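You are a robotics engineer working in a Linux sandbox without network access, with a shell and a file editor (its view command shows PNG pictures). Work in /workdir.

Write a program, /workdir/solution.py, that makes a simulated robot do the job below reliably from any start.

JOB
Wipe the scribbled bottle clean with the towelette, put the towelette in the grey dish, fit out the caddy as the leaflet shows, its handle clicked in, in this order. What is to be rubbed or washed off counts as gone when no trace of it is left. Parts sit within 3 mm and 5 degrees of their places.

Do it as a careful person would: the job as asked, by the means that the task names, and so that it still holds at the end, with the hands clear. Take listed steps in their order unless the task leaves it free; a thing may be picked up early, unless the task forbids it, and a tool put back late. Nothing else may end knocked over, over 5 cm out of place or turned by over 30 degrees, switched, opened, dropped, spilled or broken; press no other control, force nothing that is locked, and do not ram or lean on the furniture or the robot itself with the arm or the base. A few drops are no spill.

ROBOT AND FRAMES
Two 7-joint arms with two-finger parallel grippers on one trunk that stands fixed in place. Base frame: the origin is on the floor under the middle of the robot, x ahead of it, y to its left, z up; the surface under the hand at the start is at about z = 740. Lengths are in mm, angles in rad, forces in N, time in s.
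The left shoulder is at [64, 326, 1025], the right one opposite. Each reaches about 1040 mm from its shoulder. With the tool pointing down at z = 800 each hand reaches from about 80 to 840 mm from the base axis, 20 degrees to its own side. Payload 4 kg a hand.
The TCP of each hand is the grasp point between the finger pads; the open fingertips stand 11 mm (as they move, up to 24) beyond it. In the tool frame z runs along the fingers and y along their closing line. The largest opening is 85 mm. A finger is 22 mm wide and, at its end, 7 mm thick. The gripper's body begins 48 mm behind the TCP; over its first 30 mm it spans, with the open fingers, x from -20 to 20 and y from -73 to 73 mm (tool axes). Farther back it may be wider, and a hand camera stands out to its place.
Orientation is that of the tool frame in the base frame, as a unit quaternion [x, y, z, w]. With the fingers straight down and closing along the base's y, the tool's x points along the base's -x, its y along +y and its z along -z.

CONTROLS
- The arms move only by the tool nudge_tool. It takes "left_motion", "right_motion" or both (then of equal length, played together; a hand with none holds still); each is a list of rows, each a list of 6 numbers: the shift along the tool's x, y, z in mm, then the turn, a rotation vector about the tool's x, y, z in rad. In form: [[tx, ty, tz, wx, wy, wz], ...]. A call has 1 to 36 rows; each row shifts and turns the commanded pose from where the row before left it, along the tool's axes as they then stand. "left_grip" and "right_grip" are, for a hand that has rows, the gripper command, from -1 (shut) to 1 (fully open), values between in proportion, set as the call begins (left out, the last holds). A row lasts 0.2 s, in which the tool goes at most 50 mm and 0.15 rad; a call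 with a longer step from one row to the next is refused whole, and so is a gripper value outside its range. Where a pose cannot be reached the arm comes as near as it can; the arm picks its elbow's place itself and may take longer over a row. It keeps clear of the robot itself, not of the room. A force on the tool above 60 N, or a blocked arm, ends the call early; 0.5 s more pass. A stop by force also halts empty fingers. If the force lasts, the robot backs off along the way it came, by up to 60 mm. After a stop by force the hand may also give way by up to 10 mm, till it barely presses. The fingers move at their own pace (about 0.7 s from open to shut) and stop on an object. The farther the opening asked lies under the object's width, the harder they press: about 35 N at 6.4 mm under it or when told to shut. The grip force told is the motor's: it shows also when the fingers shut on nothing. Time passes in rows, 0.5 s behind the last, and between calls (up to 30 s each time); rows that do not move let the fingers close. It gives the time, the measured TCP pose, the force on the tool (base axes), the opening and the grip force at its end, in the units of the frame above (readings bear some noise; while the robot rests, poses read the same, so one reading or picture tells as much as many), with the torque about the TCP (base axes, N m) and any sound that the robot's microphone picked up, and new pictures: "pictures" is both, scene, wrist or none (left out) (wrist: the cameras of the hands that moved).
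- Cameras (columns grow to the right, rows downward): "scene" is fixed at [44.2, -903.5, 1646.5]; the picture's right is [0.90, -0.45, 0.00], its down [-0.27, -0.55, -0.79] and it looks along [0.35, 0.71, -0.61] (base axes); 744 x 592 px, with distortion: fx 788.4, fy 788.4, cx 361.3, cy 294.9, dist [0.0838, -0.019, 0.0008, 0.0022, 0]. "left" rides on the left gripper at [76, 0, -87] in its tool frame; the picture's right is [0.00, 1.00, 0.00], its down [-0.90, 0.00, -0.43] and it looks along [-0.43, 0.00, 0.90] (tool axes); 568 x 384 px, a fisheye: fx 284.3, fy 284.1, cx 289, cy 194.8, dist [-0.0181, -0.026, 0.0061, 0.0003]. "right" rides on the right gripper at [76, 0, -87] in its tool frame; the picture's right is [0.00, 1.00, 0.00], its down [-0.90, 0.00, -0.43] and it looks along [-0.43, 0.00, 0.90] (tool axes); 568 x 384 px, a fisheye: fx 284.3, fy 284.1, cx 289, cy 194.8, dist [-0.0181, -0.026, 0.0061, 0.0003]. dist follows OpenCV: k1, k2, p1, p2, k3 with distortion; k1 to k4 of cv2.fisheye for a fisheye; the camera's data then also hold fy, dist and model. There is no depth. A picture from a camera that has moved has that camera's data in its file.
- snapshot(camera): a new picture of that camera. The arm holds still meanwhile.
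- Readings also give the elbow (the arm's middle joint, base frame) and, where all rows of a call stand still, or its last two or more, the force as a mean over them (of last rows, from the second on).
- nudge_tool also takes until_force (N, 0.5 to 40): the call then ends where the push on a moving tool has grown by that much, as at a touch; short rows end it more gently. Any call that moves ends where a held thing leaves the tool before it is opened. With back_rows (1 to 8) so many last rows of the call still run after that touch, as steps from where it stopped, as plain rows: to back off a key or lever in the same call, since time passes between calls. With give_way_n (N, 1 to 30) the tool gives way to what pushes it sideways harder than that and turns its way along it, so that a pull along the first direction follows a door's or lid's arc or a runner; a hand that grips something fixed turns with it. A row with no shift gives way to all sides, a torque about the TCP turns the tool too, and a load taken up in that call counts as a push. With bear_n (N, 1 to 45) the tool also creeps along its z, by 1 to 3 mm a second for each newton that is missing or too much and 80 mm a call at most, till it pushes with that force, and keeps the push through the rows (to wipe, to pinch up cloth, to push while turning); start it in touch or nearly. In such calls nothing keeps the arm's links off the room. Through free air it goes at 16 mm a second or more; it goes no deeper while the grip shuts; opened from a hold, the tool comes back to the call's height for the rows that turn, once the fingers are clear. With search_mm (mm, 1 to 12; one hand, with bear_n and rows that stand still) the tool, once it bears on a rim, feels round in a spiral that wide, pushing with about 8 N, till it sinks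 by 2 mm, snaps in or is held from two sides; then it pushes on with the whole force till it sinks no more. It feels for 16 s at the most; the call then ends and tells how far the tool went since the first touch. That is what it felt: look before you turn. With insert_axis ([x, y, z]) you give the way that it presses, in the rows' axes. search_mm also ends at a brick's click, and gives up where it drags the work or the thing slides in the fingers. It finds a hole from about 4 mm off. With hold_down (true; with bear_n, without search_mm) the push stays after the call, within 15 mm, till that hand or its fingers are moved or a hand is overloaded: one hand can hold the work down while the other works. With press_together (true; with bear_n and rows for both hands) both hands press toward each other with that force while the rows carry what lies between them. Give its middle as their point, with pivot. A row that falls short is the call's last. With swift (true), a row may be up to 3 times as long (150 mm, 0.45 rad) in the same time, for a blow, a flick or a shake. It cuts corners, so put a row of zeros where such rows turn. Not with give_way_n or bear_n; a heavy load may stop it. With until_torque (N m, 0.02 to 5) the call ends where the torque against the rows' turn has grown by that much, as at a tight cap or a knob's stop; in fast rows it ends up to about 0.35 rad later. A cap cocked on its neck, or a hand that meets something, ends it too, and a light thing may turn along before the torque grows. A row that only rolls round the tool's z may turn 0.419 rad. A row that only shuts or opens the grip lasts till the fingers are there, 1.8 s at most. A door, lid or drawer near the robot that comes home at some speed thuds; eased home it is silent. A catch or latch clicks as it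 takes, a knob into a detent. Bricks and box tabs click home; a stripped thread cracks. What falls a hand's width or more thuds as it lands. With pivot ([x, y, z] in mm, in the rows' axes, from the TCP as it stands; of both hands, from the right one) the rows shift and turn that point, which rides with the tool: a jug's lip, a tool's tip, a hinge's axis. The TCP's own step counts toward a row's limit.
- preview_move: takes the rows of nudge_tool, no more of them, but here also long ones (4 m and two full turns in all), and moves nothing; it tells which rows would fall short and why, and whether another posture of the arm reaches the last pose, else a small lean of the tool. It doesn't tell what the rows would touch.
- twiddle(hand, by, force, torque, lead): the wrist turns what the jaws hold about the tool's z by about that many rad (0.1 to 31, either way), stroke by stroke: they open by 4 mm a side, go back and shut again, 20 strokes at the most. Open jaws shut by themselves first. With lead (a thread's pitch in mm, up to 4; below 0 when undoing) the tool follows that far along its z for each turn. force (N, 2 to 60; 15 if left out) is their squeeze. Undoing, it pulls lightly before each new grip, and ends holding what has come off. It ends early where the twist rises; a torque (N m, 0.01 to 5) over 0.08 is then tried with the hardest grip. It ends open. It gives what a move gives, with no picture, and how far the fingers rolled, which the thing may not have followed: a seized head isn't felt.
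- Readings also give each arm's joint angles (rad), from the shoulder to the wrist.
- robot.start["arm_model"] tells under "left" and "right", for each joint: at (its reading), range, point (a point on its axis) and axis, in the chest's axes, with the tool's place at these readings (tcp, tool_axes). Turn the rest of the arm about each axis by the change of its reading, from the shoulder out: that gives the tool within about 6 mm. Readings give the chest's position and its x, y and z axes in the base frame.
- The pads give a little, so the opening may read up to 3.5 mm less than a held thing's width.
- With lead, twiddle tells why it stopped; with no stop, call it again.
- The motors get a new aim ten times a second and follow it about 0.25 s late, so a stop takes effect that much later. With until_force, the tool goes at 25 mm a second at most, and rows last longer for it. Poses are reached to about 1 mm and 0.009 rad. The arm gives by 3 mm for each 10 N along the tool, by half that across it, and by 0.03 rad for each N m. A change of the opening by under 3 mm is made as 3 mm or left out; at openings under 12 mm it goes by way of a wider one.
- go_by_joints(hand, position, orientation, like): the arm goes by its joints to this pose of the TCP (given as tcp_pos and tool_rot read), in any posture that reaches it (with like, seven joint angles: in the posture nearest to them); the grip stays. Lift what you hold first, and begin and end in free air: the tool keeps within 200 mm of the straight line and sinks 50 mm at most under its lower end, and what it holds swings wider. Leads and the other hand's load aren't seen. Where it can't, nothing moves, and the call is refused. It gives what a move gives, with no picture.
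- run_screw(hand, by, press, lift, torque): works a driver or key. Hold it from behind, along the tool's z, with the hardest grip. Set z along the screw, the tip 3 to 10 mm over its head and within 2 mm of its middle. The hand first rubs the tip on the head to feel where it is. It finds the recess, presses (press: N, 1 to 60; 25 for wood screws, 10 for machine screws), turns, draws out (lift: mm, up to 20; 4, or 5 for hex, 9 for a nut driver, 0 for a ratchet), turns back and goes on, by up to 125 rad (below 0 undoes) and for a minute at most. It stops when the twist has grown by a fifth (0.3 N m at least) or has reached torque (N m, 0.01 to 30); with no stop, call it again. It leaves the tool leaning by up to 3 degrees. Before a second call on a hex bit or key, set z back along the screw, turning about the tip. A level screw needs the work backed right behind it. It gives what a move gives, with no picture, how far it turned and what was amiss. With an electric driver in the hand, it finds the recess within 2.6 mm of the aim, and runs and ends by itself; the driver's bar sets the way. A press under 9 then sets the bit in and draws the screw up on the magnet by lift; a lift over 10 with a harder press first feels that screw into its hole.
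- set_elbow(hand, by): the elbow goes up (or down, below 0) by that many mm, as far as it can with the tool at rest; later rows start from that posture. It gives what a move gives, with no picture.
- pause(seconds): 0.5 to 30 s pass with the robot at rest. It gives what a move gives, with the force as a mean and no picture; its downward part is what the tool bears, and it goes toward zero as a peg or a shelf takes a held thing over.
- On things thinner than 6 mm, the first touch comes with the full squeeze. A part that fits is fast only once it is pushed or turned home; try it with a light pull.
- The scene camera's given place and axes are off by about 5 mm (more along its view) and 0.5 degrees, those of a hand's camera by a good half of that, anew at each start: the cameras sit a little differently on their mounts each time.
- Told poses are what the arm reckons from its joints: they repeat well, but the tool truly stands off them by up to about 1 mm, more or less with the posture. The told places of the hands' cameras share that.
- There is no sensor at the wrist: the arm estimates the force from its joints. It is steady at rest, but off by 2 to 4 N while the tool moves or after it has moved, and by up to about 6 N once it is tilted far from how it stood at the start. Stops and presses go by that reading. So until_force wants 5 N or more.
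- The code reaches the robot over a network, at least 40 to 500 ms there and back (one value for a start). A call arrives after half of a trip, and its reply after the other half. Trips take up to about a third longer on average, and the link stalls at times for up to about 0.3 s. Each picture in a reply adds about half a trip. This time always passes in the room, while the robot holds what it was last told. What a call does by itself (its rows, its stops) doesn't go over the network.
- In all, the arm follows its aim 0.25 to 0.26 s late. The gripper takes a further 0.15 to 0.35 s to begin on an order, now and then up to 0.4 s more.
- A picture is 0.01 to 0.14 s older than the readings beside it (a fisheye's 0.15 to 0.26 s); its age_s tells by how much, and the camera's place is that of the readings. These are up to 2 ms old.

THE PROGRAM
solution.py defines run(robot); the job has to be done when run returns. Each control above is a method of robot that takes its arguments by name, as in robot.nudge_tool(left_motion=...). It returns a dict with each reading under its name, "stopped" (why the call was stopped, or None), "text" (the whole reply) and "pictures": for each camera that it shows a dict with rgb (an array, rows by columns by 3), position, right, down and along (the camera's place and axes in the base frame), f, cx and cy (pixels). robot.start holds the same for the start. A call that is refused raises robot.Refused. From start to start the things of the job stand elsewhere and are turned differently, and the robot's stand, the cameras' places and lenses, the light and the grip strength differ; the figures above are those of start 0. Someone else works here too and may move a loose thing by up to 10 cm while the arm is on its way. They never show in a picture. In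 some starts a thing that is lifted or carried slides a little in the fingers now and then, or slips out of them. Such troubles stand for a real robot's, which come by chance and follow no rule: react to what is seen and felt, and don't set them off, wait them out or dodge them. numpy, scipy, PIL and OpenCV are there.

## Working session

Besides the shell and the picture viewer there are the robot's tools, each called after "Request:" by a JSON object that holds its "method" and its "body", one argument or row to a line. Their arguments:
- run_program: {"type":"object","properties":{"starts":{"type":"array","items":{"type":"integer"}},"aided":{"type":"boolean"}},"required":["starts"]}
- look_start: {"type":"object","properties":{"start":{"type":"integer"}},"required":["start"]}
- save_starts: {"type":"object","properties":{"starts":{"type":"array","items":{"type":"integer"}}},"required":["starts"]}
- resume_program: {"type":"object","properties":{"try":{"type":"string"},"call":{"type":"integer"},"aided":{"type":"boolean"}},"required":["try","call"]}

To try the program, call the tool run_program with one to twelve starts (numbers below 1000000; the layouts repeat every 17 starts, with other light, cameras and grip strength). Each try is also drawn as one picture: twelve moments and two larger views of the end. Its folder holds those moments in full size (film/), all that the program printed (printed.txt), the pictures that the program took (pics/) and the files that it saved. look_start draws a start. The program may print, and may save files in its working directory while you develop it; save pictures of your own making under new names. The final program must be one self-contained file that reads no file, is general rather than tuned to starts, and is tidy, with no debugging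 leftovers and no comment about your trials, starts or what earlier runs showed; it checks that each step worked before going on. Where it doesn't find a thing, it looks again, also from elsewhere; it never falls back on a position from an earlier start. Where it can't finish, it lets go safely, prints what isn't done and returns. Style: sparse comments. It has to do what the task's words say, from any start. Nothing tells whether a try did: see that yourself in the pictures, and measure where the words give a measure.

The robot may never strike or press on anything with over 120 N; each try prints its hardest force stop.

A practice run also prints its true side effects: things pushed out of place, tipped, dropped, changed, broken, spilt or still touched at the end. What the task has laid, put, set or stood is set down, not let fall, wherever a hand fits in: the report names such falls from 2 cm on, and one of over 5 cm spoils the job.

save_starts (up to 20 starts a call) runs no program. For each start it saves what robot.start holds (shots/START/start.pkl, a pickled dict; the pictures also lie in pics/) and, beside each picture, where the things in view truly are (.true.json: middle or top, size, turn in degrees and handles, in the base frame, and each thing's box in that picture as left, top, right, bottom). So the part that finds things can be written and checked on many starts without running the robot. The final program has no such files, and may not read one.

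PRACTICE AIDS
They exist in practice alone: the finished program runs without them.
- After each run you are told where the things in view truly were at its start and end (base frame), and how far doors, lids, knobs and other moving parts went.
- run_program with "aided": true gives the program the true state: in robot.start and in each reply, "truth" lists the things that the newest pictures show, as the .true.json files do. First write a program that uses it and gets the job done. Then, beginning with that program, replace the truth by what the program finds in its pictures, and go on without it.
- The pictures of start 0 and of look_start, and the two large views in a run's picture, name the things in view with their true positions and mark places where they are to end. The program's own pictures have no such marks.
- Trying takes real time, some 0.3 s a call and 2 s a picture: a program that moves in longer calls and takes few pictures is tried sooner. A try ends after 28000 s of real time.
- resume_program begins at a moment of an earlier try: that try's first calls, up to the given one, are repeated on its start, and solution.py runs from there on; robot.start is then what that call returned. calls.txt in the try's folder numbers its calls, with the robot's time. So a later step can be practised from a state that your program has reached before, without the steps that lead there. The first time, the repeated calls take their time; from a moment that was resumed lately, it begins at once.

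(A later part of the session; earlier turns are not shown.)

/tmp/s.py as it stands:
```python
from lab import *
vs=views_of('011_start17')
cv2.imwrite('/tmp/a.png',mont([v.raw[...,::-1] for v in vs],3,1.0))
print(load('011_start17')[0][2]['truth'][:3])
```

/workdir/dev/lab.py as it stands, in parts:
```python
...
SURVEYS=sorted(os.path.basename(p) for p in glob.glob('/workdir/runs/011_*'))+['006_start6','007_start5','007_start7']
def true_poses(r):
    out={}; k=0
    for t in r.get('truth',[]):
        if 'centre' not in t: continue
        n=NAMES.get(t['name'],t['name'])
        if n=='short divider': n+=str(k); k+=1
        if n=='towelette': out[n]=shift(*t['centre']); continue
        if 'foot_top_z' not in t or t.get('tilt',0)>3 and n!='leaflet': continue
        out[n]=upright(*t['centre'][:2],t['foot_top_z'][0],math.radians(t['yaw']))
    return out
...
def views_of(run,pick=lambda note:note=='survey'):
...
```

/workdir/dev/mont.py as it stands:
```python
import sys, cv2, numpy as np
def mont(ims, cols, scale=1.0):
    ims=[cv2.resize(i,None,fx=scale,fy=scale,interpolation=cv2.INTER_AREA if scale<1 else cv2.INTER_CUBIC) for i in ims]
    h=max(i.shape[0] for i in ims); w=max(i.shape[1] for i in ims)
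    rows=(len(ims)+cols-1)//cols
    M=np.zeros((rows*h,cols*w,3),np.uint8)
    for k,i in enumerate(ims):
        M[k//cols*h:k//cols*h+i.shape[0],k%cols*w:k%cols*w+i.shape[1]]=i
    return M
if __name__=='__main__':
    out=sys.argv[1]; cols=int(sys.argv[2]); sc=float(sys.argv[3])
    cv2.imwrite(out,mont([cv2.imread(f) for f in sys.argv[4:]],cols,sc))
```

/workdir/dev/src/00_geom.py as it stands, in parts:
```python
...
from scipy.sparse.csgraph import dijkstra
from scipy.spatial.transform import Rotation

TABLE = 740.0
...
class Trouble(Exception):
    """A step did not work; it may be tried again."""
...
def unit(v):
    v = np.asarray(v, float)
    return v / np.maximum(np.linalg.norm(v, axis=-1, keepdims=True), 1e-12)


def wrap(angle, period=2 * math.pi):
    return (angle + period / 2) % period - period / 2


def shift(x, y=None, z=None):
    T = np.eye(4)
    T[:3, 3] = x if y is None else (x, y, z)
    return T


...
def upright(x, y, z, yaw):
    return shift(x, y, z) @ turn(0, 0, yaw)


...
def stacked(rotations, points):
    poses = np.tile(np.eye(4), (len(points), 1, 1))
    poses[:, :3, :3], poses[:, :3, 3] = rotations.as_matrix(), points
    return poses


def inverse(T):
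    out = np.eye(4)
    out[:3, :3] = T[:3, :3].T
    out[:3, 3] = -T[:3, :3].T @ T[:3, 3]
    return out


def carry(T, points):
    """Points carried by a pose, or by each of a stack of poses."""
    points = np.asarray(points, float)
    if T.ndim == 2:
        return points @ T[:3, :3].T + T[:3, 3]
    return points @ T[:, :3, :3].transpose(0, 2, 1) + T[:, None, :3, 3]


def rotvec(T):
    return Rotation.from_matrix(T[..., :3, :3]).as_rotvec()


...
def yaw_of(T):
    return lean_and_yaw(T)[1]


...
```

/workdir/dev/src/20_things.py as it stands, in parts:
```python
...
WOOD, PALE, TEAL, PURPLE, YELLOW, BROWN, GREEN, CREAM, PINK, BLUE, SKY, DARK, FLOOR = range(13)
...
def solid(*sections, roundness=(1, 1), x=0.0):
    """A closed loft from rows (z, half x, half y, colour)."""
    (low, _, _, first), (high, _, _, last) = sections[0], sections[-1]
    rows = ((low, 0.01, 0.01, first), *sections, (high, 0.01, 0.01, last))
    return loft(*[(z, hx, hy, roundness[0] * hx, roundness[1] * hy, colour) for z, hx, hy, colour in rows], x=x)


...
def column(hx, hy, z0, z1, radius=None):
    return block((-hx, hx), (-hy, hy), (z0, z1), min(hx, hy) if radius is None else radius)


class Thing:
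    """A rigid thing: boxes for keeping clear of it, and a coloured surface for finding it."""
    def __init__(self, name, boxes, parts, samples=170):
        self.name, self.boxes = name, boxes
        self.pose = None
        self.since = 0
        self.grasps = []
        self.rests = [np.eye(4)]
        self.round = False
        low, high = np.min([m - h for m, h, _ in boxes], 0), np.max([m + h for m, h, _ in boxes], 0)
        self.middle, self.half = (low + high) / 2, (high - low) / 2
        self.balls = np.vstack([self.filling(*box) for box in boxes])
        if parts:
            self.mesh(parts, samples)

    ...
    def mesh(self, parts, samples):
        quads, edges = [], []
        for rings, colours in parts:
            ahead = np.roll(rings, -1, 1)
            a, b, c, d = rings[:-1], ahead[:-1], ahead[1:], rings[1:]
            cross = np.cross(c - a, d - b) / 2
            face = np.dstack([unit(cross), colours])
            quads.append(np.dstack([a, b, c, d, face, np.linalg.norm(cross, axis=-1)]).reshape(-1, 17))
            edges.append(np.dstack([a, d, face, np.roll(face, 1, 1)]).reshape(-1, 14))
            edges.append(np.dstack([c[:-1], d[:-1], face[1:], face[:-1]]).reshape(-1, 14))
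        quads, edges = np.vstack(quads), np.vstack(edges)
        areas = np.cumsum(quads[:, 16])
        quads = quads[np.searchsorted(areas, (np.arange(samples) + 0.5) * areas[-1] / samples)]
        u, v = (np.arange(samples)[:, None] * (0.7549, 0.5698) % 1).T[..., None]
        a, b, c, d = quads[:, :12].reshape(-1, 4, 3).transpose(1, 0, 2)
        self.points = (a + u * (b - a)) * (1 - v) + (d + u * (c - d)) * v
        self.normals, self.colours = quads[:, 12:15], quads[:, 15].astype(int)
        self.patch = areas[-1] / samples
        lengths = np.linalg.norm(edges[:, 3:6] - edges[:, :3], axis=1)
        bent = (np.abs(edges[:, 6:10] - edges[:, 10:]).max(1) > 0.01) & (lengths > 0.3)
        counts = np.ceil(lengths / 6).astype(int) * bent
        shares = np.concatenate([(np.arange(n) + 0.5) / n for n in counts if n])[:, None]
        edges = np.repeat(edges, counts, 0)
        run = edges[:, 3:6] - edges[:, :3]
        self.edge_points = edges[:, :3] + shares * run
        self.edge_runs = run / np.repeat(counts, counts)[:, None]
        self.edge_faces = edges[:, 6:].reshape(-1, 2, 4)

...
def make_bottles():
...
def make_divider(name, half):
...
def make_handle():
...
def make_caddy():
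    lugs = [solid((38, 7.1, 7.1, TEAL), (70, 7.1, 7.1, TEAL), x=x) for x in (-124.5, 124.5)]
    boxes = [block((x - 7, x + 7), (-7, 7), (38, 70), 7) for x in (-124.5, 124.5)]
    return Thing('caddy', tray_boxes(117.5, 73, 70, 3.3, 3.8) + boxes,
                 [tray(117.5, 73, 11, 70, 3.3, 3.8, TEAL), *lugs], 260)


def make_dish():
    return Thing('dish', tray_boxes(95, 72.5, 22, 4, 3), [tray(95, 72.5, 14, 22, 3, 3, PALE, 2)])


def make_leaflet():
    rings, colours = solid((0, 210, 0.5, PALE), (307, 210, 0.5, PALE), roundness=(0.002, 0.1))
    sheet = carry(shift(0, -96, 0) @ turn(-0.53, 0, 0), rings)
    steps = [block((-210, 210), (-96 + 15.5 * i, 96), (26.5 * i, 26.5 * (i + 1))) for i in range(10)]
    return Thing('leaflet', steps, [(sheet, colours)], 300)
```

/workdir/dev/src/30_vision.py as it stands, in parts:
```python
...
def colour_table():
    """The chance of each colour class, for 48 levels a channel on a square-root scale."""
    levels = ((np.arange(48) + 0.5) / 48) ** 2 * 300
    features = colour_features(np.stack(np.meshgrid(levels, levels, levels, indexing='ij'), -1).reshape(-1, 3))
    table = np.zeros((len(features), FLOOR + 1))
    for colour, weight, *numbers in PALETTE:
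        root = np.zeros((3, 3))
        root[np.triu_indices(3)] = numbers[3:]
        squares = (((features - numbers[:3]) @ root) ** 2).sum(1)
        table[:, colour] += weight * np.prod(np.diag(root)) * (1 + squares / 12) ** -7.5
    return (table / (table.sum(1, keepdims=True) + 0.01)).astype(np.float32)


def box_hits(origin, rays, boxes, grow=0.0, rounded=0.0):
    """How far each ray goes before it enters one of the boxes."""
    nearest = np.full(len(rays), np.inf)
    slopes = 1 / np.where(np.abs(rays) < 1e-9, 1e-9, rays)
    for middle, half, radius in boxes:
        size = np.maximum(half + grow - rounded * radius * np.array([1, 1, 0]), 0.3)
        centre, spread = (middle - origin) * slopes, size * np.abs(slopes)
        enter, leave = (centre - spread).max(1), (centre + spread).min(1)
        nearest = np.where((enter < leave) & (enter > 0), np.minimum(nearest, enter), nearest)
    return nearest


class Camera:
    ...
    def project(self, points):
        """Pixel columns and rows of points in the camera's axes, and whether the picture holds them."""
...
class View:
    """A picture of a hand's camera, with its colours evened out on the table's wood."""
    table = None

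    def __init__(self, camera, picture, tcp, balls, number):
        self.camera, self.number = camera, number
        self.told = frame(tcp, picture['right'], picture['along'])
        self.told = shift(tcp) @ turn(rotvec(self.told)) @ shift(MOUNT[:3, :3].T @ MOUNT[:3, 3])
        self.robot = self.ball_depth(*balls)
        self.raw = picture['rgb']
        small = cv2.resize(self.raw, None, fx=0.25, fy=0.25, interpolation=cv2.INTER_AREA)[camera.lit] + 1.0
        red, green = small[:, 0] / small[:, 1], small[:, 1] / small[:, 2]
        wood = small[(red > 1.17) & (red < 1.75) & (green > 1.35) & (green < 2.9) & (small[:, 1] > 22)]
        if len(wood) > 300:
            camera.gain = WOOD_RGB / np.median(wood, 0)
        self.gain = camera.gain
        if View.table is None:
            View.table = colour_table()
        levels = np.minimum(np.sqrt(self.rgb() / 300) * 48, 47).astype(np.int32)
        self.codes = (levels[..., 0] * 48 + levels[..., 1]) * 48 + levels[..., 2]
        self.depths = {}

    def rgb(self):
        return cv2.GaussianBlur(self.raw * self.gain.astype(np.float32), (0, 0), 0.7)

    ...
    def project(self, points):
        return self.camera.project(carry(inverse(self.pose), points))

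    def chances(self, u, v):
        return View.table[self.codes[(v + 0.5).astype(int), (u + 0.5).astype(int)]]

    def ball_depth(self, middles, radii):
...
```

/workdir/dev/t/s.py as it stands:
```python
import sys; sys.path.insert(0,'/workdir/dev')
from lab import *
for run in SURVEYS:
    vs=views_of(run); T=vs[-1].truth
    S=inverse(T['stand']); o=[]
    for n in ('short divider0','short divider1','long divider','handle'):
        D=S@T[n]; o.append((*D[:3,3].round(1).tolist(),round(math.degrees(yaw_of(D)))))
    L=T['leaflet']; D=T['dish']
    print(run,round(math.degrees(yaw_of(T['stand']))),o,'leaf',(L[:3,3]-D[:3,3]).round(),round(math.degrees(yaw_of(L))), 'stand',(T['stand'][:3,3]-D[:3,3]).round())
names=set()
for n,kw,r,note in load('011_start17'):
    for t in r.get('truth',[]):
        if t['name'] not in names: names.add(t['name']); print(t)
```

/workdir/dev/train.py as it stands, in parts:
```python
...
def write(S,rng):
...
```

```bash
cd /workdir/dev && sed -i "s/L=T\['leaflet'\]/L=T.get('leaflet',T['dish'])/" t/s.py && python3 t/s.py | cut -c1-260
```

```text
011_start17 -82 [(0.7, -59.7, 5.0, 0), (0.3, -19.2, 5.0, 0), (-0.2, 20.2, 5.0, 0), (0.4, 60.5, 6.0, 0)] leaf [ 462. -292.    0.] -89 stand [217.  21.   0.]
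011_start18 -87 [(-1.1, -60.0, 5.0, 0), (-0.0, -20.0, 5.0, 0), (0.0, 20.0, 5.0, 0), (0.1, 60.1, 6.0, 0)] leaf [0. 0. 0.] -90 stand [246.  50.   0.]
011_start19 -81 [(0.6, -59.8, 5.0, 0), (-0.2, -20.2, 5.0, 0), (0.2, 20.2, 5.0, 0), (-0.6, 59.8, 6.0, 0)] leaf [0. 0. 0.] -90 stand [202.  47.   0.]
011_start20 -101 [(0.5, -60.0, 5.0, 0), (-0.1, -20.4, 5.0, 0), (0.3, 19.4, 5.0, 0), (-0.5, 60.0, 6.0, 0)] leaf [ 448. -365.    0.] -90 stand [245.  29.   0.]
011_start21 -73 [(0.3, -60.7, 5.0, 0), (0.2, -19.9, 5.0, 0), (-0.2, 19.9, 5.0, 0), (-0.5, 59.8, 6.0, 0)] leaf [0. 0. 0.] -90 stand [238.  45.   0.]
011_start25 -92 [(-0.9, -60.1, 5.0, 0), (-0.3, -20.0, 5.0, 0), (0.3, 20.0, 5.0, 0), (-0.1, 60.0, 6.0, 0)] leaf [ 432. -407.    0.] -98 stand [233.  22.   0.]
011_start26 -68 [(0.3, -60.5, 5.0, 0), (0.3, -20.6, 5.0, 0), (0.3, 19.3, 5.0, 0), (-0.7, 59.6, 6.0, 0)] leaf [ 453. -357.    0.] -89 stand [217.  29.   0.]
011_start27 -95 [(0.2, -59.2, 5.0, 0), (0.7, -19.0, 5.0, 0), (0.2, 20.1, 5.0, 0), (0.7, 60.3, 6.0, 0)] leaf [0. 0. 0.] -90 stand [191.  48.   0.]
011_start28 -99 [(0.3, -59.7, 5.0, 0), (0.2, -20.2, 5.0, 0), (0.8, 20.4, 5.0, 0), (0.6, 59.8, 6.0, 0)] leaf [ 458. -308.    0.] -92 stand [192.  25.   0.]
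011_start29 -103 [(-0.4, -60.6, 5.0, 0), (-0.4, -20.6, 5.0, 0), (-0.4, 19.4, 5.0, 0), (-0.4, 59.4, 6.0, 0)] leaf [ 450. -338.    0.] -96 stand [209.  55.   0.]
011_start30 -78 [(0.7, -59.4, 5.0, 0), (-0.0, -19.4, 5.0, 0), (0.2, 20.4, 5.0, 0), (-0.4, 60.4, 6.0, 0)] leaf [ 417. -336.    0.] -96 stand [206.  52.   0.]
011_start31 -99 [(0.3, -59.7, 5.0, 0), (0.2, -20.2, 5.0, 0), (-0.2, 20.2, 5.0, 0), (-0.3, 59.7, 6.0, 0)] leaf [ 464. -293.    0.] -92 stand [244.  42.   0.]
006_start6 -82 [(-0.3, -59.5, 5.0, 0), (-0.8, -20.1, 5.0, 0), (-0.2, 20.2, 5.0, 0), (-0.7, 59.7, 6.0, 0)] leaf [ 458. -326.    0.] -92 stand [209.  16.   0.]
007_start5 -106 [(0.3, -59.2, 5.0, 0), (0.4, -19.6, 5.0, 0), (0.3, 20.9, 5.0, 0), (0.4, 60.4, 6.0, 0)] leaf [ 470. -315.    0.] -90 stand [242.  33.   0.]
007_start7 -94 [(0.2, -60.1, 5.0, 0), (0.4, -20.0, 5.0, 0), (0.6, 20.1, 5.0, 0), (0.8, 60.2, 6.0, 0)] leaf [ 452. -298.    0.] -86 stand [239.  20.   0.]
{'name': 'towelette', 'centre': [353.0, 119.0, 745.0], 'corners': [[287.0, 63.0, 741.0], [411.0, 51.0, 742.0], [419.0, 187.0, 740.0], [294.0, 192.0, 740.0]], 'top_z': 757.0, 'own_corners': [[294.0, 192.0, 740.0], [287.0, 63.0, 741.0], [411.0, 51.0, 742.0], [41
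{'name': 'scribbled bottle', 'centre': [676.0, 154.0, 806.0], 'size': [54.0, 32.0, 132.0], 'yaw': -114.0, 'tilt': 0, 'foot_top_z': [740.0, 872.0]}
{'name': 'grey dish', 'top': [363.0, 390.0, 743.0], 'size': [182.0, 138.0], 'yaw': -90.0}
{'name': 'toiletry caddy', 'centre': [552.0, 113.0, 775.0], 'size': [263.0, 146.0, 70.0], 'yaw': -87.0, 'tilt': 0, 'foot_top_z': [740.0, 810.0]}
{'name': 'long divider', 'centre': [600.0, 414.0, 783.0], 'size': [227.0, 3.0, 76.0], 'yaw': -82.0, 'tilt': 0, 'foot_top_z': [745.0, 821.0]}
{'name': 'short divider', 'centre': [521.0, 402.0, 783.0], 'size': [139.0, 3.0, 76.0], 'yaw': -82.0, 'tilt': 0, 'foot_top_z': [745.0, 821.0]}
{'name': 'bath foam bottle', 'centre': [361.0, -162.0, 803.0], 'size': [56.0, 32.0, 126.0], 'yaw': 156.0, 'tilt': 0, 'foot_top_z': [740.0, 866.0]}
{'name': 'hair oil bottle', 'centre': [583.0, -137.0, 804.0], 'size': [38.0, 38.0, 128.0], 'yaw': 59.0, 'tilt': 0, 'foot_top_z': [740.0, 868.0]}
{'name': 'talc shaker', 'centre': [360.0, 5.0, 797.0], 'size': [44.0, 44.0, 114.0], 'yaw': 10.0, 'tilt': 0, 'foot_top_z': [740.0, 854.0]}
{'name': 'hand cream tube', 'centre': [515.0, -319.0, 800.0], 'size': [50.0, 33.0, 120.0], 'yaw': 124.0, 'tilt': 0, 'foot_top_z': [740.0, 860.0]}
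{'name': 'deodorant stick', 'centre': [333.0, -277.0, 796.0], 'size': [50.0, 30.0, 112.0], 'yaw': 79.0, 'tilt': 0, 'foot_top_z': [740.0, 852.0]}
{'name': 'carrying handle', 'centre': [640.0, 419.0, 815.0], 'size': [263.0, 18.0, 139.0], 'yaw': -82.0, 'tilt': 0, 'foot_top_z': [746.0, 885.0]}
{'name': 'divider stand', 'centre': [580.0, 411.0, 752.0], 'size': [272.0, 150.0, 24.0], 'yaw': -82.0, 'tilt': 0, 'foot_top_z': [740.0, 764.0]}
{'name': 'rack post', 'centre': [468.0, 782.0, 795.0], 'size': [18.0, 18.0, 94.0], 'yaw': 90.0, 'tilt': 0, 'foot_top_z': [748.0, 842.0]}
{'name': 'leaflet', 'centre': [825.0, 98.0, 873.0], 'size': [420.0, 193.0, 265.0], 'yaw': -89.0, 'tilt': 0, 'foot_top_z': [740.0, 1005.0]}
{'name': 'red miniature', 'centre': [603.0, -620.0, 779.0], 'size': [30.0, 30.0, 79.0], 'yaw': -90.0, 'tilt': 0, 'foot_top_z': [740.0, 819.0]}
{'name': 'orange miniature', 'centre': [537.0, -620.0, 779.0], 'size': [30.0, 30.0, 79.0], 'yaw': -90.0, 'tilt': 0, 'foot_top_z': [740.0, 819.0]}
{'name': 'soap saucer', 'centre': [396.0, -630.0, 751.0], 'size': [56.0, 76.0, 22.0], 'yaw': -86.0, 'tilt': 0, 'foot_top_z': [740.0, 762.0]}
{'name': 'teal miniature', 'centre': [603.0, -688.0, 779.0], 'size': [30.0, 30.0, 79.0], 'yaw': -90.0, 'tilt': 0, 'foot_top_z': [740.0, 819.0]}
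```

```bash
cd /workdir/dev && python3 - <<'E'
import re
s=open('src/20_things.py').read()
s=s.replace("""        self.normals, self.colours = quads[:, 12:15], quads[:, 15].astype(int)
""","""        self.normals, self.colours = quads[:, 12:15], quads[:, 15].astype(int)
        self.colour = np.bincount(self.colours).argmax()
""")
s=s.replace("""        self.round = False
        low, high""","""        self.round = False
        self.colour = WOOD
        self.parts = parts
        low, high""")
s=s.replace('''def make_leaflet():''','''def make_stand():
    return Thing('stand', [column(136, 75, 0, 24, 8)], [])


def make_kit(places):
    """The parts that wait in the stand, as one thing."""
    parts = [(carry(place, rings), colours) for thing, place in places.items() for rings, colours in thing.parts]
    parts = [(np.maximum(rings, (-np.inf, -np.inf, 24)), colours) for rings, colours in parts]
    return Thing('stand', [column(131, 68, 24, 145, 0)], parts, 500)


def make_towelette():
    return Thing('towelette', [column(64, 64, 0, 8, 0)],
                 [solid((0, 62, 62, PALE), (4, 62, 62, PALE), roundness=(0.1, 0.1))])


def make_leaflet():''')
open('src/20_things.py','w').write(s)

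s=open('src/30_vision.py').read()
s=s.replace('''    return (table / (table.sum(1, keepdims=True) + 0.01)).astype(np.float32)
''','''    return (table / (table.sum(1, keepdims=True) + 0.01)).astype(np.float32)


def likeness():
    """How far each class (columns) may stand for a thing's colour (rows)."""
    alike = np.eye(FLOOR + 1, dtype=np.float32)
    alike[PALE, [CREAM, SKY, FLOOR]] = 0.9, 0.9, 0.7
    alike[CREAM, [PALE, FLOOR]] = 0.85
    alike[SKY, PALE] = 0.7
    alike[BROWN, WOOD] = 0.35
    alike[DARK, [PURPLE, FLOOR]] = 0.5
    alike[PURPLE, DARK] = 0.6
    return alike
''')
s=s.replace('''    table = None

    def __init__(self, camera, picture''','''    table = match = None

    def __init__(self, camera, picture''')
s=s.replace('''            View.table = colour_table()
''','''            View.table = colour_table()
            View.match = View.table @ likeness().T
''')
s=s.replace('''        self.depths = {}

    def rgb''','''        self.depths = {}
        self.over_table = np.ones_like(camera.lit)

    def rgb''')
s=s.replace('''    def chances(self, u, v):
        return View.table[self.codes[(v + 0.5).astype(int), (u + 0.5).astype(int)]]
''','''    def code(self, u, v):
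        return self.codes[(v + 0.5).astype(int), (u + 0.5).astype(int)]

    def ground(self):
        """Where the ray of every fourth pixel meets the table's plane."""
        rays = self.camera.rays @ self.pose[:3, :3].T
        return self.eye + rays * (self.eye[2] - TABLE) / np.maximum(-rays[..., 2:], 1e-3)
''')
s=s.rstrip()+'''


def coarse(grid, u, v):
    return grid[(v / 4).astype(int), (u / 4).astype(int)]
'''
open('src/30_vision.py','w').write(s)
E
cat > src/35_finding.py <<'E'


# ---------------------------------------------------------------- finding things

STANDING = np.array([20, 20, 0.3, 0.003, 0.003, 0.5])
LOOSE = np.array([20, 20, 20, 0.4, 0.4, 0.4])
IN_SLOT = np.array([3, 1.5, 0.3, 0.06, 0.003, 0.02])
MOUNT_PLAY = np.array([2.5, 2.5, 3, 0.005, 0.005, 0.005])


def twist(steps):
    return stacked(Rotation.from_rotvec(steps[..., 3:].reshape(-1, 3)), steps[..., :3].reshape(-1, 3))


def twist_rows(T, points, ways):
    """How a twist of the frame T moves the points along the ways."""
    local, ways = carry(inverse(T), points), ways @ T[:3, :3]
    return np.c_[ways, np.cross(local, ways)]


class Sight:
    """What one view can tell about one thing, given what else is known to stand in it."""

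    def __init__(self, view, thing, others):
        self.view, self.thing = view, thing
        self.near = view.robot
        self.trust = np.where(view.over_table, 1.0, 0.1 if thing.colour == PALE else 0.6)
        for other in others:
            if other.pose is not None and other.since <= view.number:
                view.depth(other)
            if other in view.depths:
                depth = view.depths[other][1]
                self.near = np.minimum(self.near, depth)
                if other.colour == thing.colour or other.name == 'leaflet':
                    self.trust[np.isfinite(depth)] = 0.1 if other.colour == thing.colour else 0.6

    def evidence(self, poses):
        """For each pose: the pixels that fit the thing less those that don't, and all that should show it."""
        thing, view = self.thing, self.view
        seen_from = (inverse(view.pose) @ poses).astype(np.float32)
        turned = seen_from[:, :3, :3].transpose(0, 2, 1)
        points = thing.points.astype(np.float32) @ turned + seen_from[:, None, :3, 3]
        facing = -np.einsum('nsi,nsi->ns', thing.normals.astype(np.float32) @ turned, points)
        distance = np.sqrt(np.einsum('nsi,nsi->ns', points, points))
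        u, v, shown = view.camera.project(points)
        shown &= (facing > 0) & (coarse(self.near, u, v) > distance - 8)
        pixels = shown * facing * thing.patch * view.camera.focal[0] ** 2 / np.maximum(distance, 60) ** 3
        fit = 2 * View.match[view.code(u, v), thing.colours] - 1
        return (pixels * np.where(fit > 0, fit * coarse(self.trust, u, v), fit)).sum(1), pixels.sum(1)

    def edges(self, pose):
        """Points of the outline and of colour borders in plain view, their outward ways, and both colours."""
        thing, view = self.thing, self.view
        eye = carry(inverse(pose), view.eye)
        toward = unit(eye - thing.edge_points)
        front = np.einsum('nfi,ni->nf', thing.edge_faces[..., :3], toward) > 0
        colours = thing.edge_faces[..., 3].astype(int)
        border = front.all(1) & (colours[:, 0] != colours[:, 1])
        across = np.cross(toward, thing.edge_runs)
        length = np.linalg.norm(across, axis=1)
        keep = ((front[:, 0] != front[:, 1]) | border) & (length > 0.3 * np.linalg.norm(thing.edge_runs, axis=1))
        points, border, length = thing.edge_points[keep], border[keep], length[keep]
        ways = unit(across[keep]) * np.where(front[keep, :1], 1, -1)
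        inner = np.where(front[keep, 0], *colours[keep].T)
        outer = np.where(border, colours[keep, 1], -1)
        distance = np.linalg.norm(points - eye, axis=1)
        beside = box_hits(eye, unit(points + 3 * ways - eye), thing.boxes, -0.5, 0.3)
        keep = border | np.isinf(beside) | ((beside > distance - 6) & (inner != thing.colour))
        points, ways = carry(pose, points), ways @ pose[:3, :3].T
        u, v, shown = view.project(points)
        keep &= shown & (coarse(ndimage.minimum_filter(self.near, 3), u, v) > distance - 8)
        return points[keep], ways[keep], inner[keep], outer[keep], length[keep]

    def measure(self, pose, reach):
        """Looks across each edge for the place where it truly lies.

        Returns the points, their outward ways in pixels a millimetre, the pixels that each is off, and weights.
        """
        view = self.view
        points, ways, inner, outer, length = self.edges(pose)
        if not len(points):
            return points, ways, length, length
        scale = view.camera.focal[0] / np.linalg.norm(points - view.eye, axis=1)[:, None]
        steps = np.arange(-reach - 3, reach + 3.5)
        u, v, shown = view.project(points[:, None] + steps[:, None] * (ways / scale)[:, None])
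        codes = view.code(u, v)
        own = np.where(outer[:, None] < 0, View.match[codes, inner[:, None]],
                       (1 + View.table[codes, inner[:, None]] - View.table[codes, outer[:, None]]) / 2)
        drop = (own[:, 1:-5] + own[:, 2:-4] - own[:, 4:-2] - own[:, 5:-1]) / 2
        best = (drop * np.exp(-0.5 * (steps[3:-3] / (reach + 1)) ** 2)).argmax(1)
        rows = np.arange(len(points))
        window = rows[:, None], best[:, None] + np.arange(7)
        rgb = cv2.remap(view.raw, *(a[window].astype(np.float32) for a in (u, v)), cv2.INTER_LINEAR).astype(float)
        slope = np.einsum('nsi,ni->ns', np.diff(rgb, axis=1), unit(rgb[:, 5] - rgb[:, 1]))
        slope = np.maximum(slope * (0.5, 1, 1, 1, 1, 0.5), 0) ** 2 + 1e-6
        off = best - reach + slope @ (np.arange(6) - 2.5) / slope.sum(1)
        found = (drop[rows, best] > 0.3) & shown.all(1)
        return points, ways * scale, off, found * np.minimum(length * scale[:, 0] / 4, 1)


class Scene:
    """The things of the job, the pictures of them, and the search for their poses."""

    def __init__(self):
        self.bottles = make_bottles()
        self.scribbled = self.bottles[0]
        self.dividers = (make_divider('long divider', 113.5), make_divider('first short divider', 69.5),
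                         make_divider('second short divider', 69.5))
        self.handle, self.caddy, self.dish = make_handle(), make_caddy(), make_dish()
        self.stand, self.leaflet, self.towelette = make_stand(), make_leaflet(), make_towelette()
        self.slots = dict(zip((self.handle, *self.dividers),
                              (shift(0, 60, 6), shift(0, 20, 5), shift(0, -20, 5), shift(0, -60, 5))))
        self.things = [self.leaflet, self.caddy, self.dish, self.stand, self.towelette, *self.slots, *self.bottles]
        self.views = []
        self.count = 0
        self.table_sides = None
        self.random = np.random.default_rng(1)

    def add_view(self, camera, picture, tcp, balls):
        view = View(camera, picture, tcp, balls, self.count)
        if self.table_sides is not None:
            view.over_table = self.inside_table(view.ground()) > 6
        self.count += 1
        self.views = self.views[-15:] + [view]
        return view

    def inside_table(self, points):
        return -(points[..., :2] @ self.table_sides[:, :2].T + self.table_sides[:, 2]).max(-1)

    def find_table(self, views):
        grid = np.stack(np.meshgrid(np.arange(100, 1200, 8), np.arange(-800, 1000, 8), TABLE), -1)[:, :, 0]
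        wood = np.zeros(grid.shape[:2])
        for view in views:
            u, v, shown = view.project(grid)
            wood = np.maximum(wood, shown * View.table[view.code(u, v), WOOD])
        labels, count = ndimage.label(ndimage.binary_opening(wood > 0.8, np.ones((4, 4))))
        if not count:
            raise Trouble('the table is not in view')
        top = labels == 1 + np.bincount(labels.ravel())[1:].argmax()
        self.table_sides = ConvexHull(grid[top][:, :2]).equations
        for view in self.views:
            view.over_table = self.inside_table(view.ground()) > 6

    def sights(self, thing, views):
        return [Sight(view, thing, [other for other in self.things if other is not thing]) for view in views]

    @staticmethod
    def score(sights, poses):
        return np.concatenate([sum(sight.evidence(poses[i:i + 400])[0] for sight in sights)
                               for i in range(0, len(poses), 400)])

    @staticmethod
    def agreement(sights, pose):
        """The share of a thing's pixels that fit, from -1 to 1, and their number."""
        fit, pixels = np.sum([sight.evidence(pose[None]) for sight in sights], 0)[:, 0]
        return fit / max(pixels, 1), pixels

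    def spots(self, sights, heights, around=None, radius=np.inf, count=6):
        """Places where the views agree on a thing's colour."""
        thing = sights[0].thing
        grid = np.stack(np.meshgrid(np.arange(150, 1050, 10), np.arange(-650, 700, 10), heights), -1)
        valid = self.inside_table(grid) > 0
        if around is not None:
            valid &= np.linalg.norm(grid[..., :2] - around[:2], axis=-1) < radius
        votes, points = np.zeros(valid.shape), grid[valid]
        for sight in sights:
            u, v, shown = sight.view.project(points)
            shown &= coarse(sight.near, u, v) > np.linalg.norm(points - sight.view.eye, axis=1) - 25
            fit = View.match[sight.view.code(u, v), thing.colour]
            votes[valid] += shown * (fit * coarse(sight.trust, u, v) - 0.5 * (1 - fit))
        size = max(np.sort(thing.half)[1] / 20, 0.8)
        votes = ndimage.gaussian_filter(np.maximum(votes, 0).sum(-1), size)
        peaks = np.argwhere((votes == ndimage.maximum_filter(votes, 2 * round(size) + 3)) & (votes > 0))
        peaks = peaks[np.argsort(-votes[tuple(peaks.T)])[:count]]
        return grid[peaks[:, 0], peaks[:, 1], 0, :2]

    @staticmethod
    def resting(thing, spots, rests, floor=TABLE, yaws=12):
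        """Poses of a thing at rest with its middle over each spot."""
        rests = [shift(*-carry(rest, thing.middle)[:2], 0) @ rest for rest in rests]
        return np.array([upright(x, y, floor, 2 * math.pi * k / yaws) @ rest
                         for x, y in spots for rest in rests for k in range(yaws)]).reshape(-1, 4, 4)

    def climb(self, sights, poses, steps, rounds=11):
        """Improves the best of the poses by ever smaller random steps, and returns the winner."""
        middle = sights[0].thing.middle
        scores = self.score(sights, poses)
        for k in range(rounds):
            best = np.argsort(-scores)[:max(round(20 * 0.72 ** k), 2)]
            poses, brood = poses[best], 14 + 2 * k
            draws = self.random.normal(size=(len(poses), brood, 6)) * steps * 0.76 ** k
            draws *= self.random.random(draws.shape) < 0.7
            draws[:, 0] = 0
            moves, young = twist(draws), np.repeat(poses, brood, 0)
            centres = carry(young, middle[None])[:, 0]
            moves[:, :3, 3] += centres - np.einsum('nij,nj->ni', moves[:, :3, :3], centres)
            young = moves @ young
            scores = self.score(sights, young).reshape(-1, brood)
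            poses, scores = young[np.arange(len(poses)) * brood + scores.argmax(1)], scores.max(1)
        return poses[scores.argmax()]

    def adjust(self, fits, reaches=(6, 4, 2, 2), cameras=()):
        """Fits outlines by least squares. Each fit is (sights, pose, pivot, play of a twist about the pivot).

        The mounts of the cameras named are corrected too. Returns the poses.
        """
        play = np.concatenate([fit[3] for fit in fits] + [MOUNT_PLAY] * len(cameras))
        state = np.zeros((len(fits) + len(cameras), 6))
        for row, camera in zip(state[len(fits):], cameras):
            row[:] = *camera.correction[:3, 3], *rotvec(camera.correction)
        poses = [fit[1] for fit in fits]
        for reach in reaches:
            blocks, offs, weights = [np.zeros((0, len(play)))], [[]], [[]]
            for i, (sights, _, pivot, _) in enumerate(fits):
                for sight in sights:
                    points, ways, off, weight = sight.measure(poses[i], reach)
                    rows = np.zeros((len(off), *state.shape))
                    rows[:, i] = twist_rows(pivot, points, ways)
                    if sight.view.camera in cameras:
                        rows[:, len(fits) + cameras.index(sight.view.camera)] = -twist_rows(sight.view.pose, points, ways)
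                    blocks.append(rows.reshape(len(off), len(play)))
                    offs.append(off)
                    weights.append(weight * min(1, 30 / max(weight.sum(), 1)))
            rows, off, weight = np.vstack(blocks), np.concatenate(offs), np.concatenate(weights)
            step = np.zeros(len(play))
            for width in reach * np.array([0.8, 0.5, 0.35, 0.35]):
                pull = weight / (1 + ((off - rows @ step) / width) ** 2) / 0.7 ** 2
                step = np.linalg.solve(rows.T * pull @ rows + np.diag(play ** -2.0),
                                       rows.T @ (pull * off) - state.ravel() / play ** 2)
            state += step.reshape(state.shape)
            moves = twist(state)
            poses = [pivot @ move @ inverse(pivot) @ pose for move, (_, pose, pivot, _) in zip(moves, fits)]
            for camera, move in zip(cameras, moves[len(fits):]):
                camera.correction = move
        return poses

    @staticmethod
    def outline_share(sights, pose):
        """The share of a thing's edges that are found where they should be."""
        found = [sight.measure(pose, 2) for sight in sights]
        hits = sum(((weight > 0) & (np.abs(off) < 1.6)).sum() for _, _, off, weight in found)
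        return hits / max(sum(len(off) for _, _, off, _ in found), 10)

    def search(self, thing, views, around=None, radius=np.inf, rests=None):
        """The best pose of a thing that rests on the table, and how well it fits."""
        sights, rests = self.sights(thing, views), rests or thing.rests[:1]
        heights = sorted({TABLE + carry(rest, thing.middle)[2] * share for rest in rests for share in (0.5, 1, 1.5)})
        poses = self.resting(thing, self.spots(sights, heights, around, radius), rests)
        if not len(poses):
            return None, -1
        size = min(max(thing.half.max() / 6, 10), 25)
        pose = self.climb(sights, poses, np.array([size, size, 0, 0, 0, 0.25]))
        return pose, self.agreement(sights, pose)[0]

    def find_kit(self, views, members):
        """Finds the stand by the parts that wait in it."""
        kit = make_kit({thing: self.slots[thing] for thing in members})
        others = [thing for thing in self.things if thing is not self.stand and thing not in members]
        sights = [Sight(view, kit, others) for view in views]
        spots = self.spots(sights, TABLE + np.array([35, 50]), count=8)
        pose = self.climb(sights, self.resting(kit, spots, kit.rests, yaws=24), np.array([16, 16, 0, 0, 0, 0.12]), 13)
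        return pose, self.agreement(sights, pose)[0]
E
sed -i 's/^from scipy.spatial.transform import Rotation/from scipy.spatial import ConvexHull\nfrom scipy.spatial.transform import Rotation/' src/00_geom.py
sed -i "s/if n=='short divider': n+=str(k); k+=1/if n=='short divider': n=('second','first')[k]+' '+n; k+=1/" lab.py
cat >> lab.py <<'E'
def draw(v,things,scale=2,col=(0,255,255),im=None):
    if im is None: im=cv2.resize(np.clip(v.rgb()*1.2,0,255).astype(np.uint8)[...,::-1],None,fx=scale,fy=scale,interpolation=cv2.INTER_CUBIC)
    for t in things:
        if t.pose is None or not t.parts: continue
        P=Sight(v,t,[o for o in things if o is not t]).edges(t.pose)[0]; u,w,ok=v.project(P)
        for a,b in zip(u[ok],w[ok]): cv2.circle(im,(int(((a+.5)*scale-.5)*8),int(((b+.5)*scale-.5)*8)),6,col,-1,cv2.LINE_AA,3)
    return im
def err(t,T,pose=None):
    D=inverse(T)@(t.pose if pose is None else pose)
    return np.r_[(t.pose if pose is None else pose)[:2,3]-T[:2,3],math.degrees(wrap(yaw_of(D),2*math.pi if t.name in('hair oil','stand','leaflet') else math.pi))*(t.name not in('talc','towelette'))]
E
cat > t/find.py <<'E'
import sys; sys.path.insert(0,'/workdir/dev')
from lab import *
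for run in sys.argv[1:] or SURVEYS:
    vs=views_of(run); T=vs[-1].truth; S=Scene(); S.views=vs; t0=time.time()
    S.find_table(vs); out=[]
    for t in (S.caddy,S.leaflet,S.dish,*S.bottles[:5],S.stand,S.towelette,S.bottles[5]):
        if t is S.stand:
            t.pose,a=S.find_kit(vs,list(S.slots))
            for m,p in S.slots.items(): m.pose=t.pose@p
        else: t.pose,a=S.search(t,vs)
        out.append(f"{t.name[:5]} {a:.2f} {err(t,T[t.name]).round().astype(int) if t.name in T else ''}")
    print(run,round(time.time()-t0),' | '.join(out))
    cv2.imwrite('/tmp/a.png',mont([draw(v,S.things,1) for v in vs],3,1))
E
python3 t/find.py 011_start17
```

```text
011_start17 2 caddy 0.96 [-1 -2  1] | leafl 0.20 [-10  -3   1] | dish 0.87 [-2 -2  0] | condi 0.54 [2 1 5] | hair  0.59 [  2   0 -26] | bath  0.61 [-1  2  0] | hand  0.65 [-2  1  2] | deodo 0.76 [-4 -1  0] | stand 0.79 [-1  0  0] | towel 0.96 [0 6 0] | talc 0.78 [-2  3  0]
```

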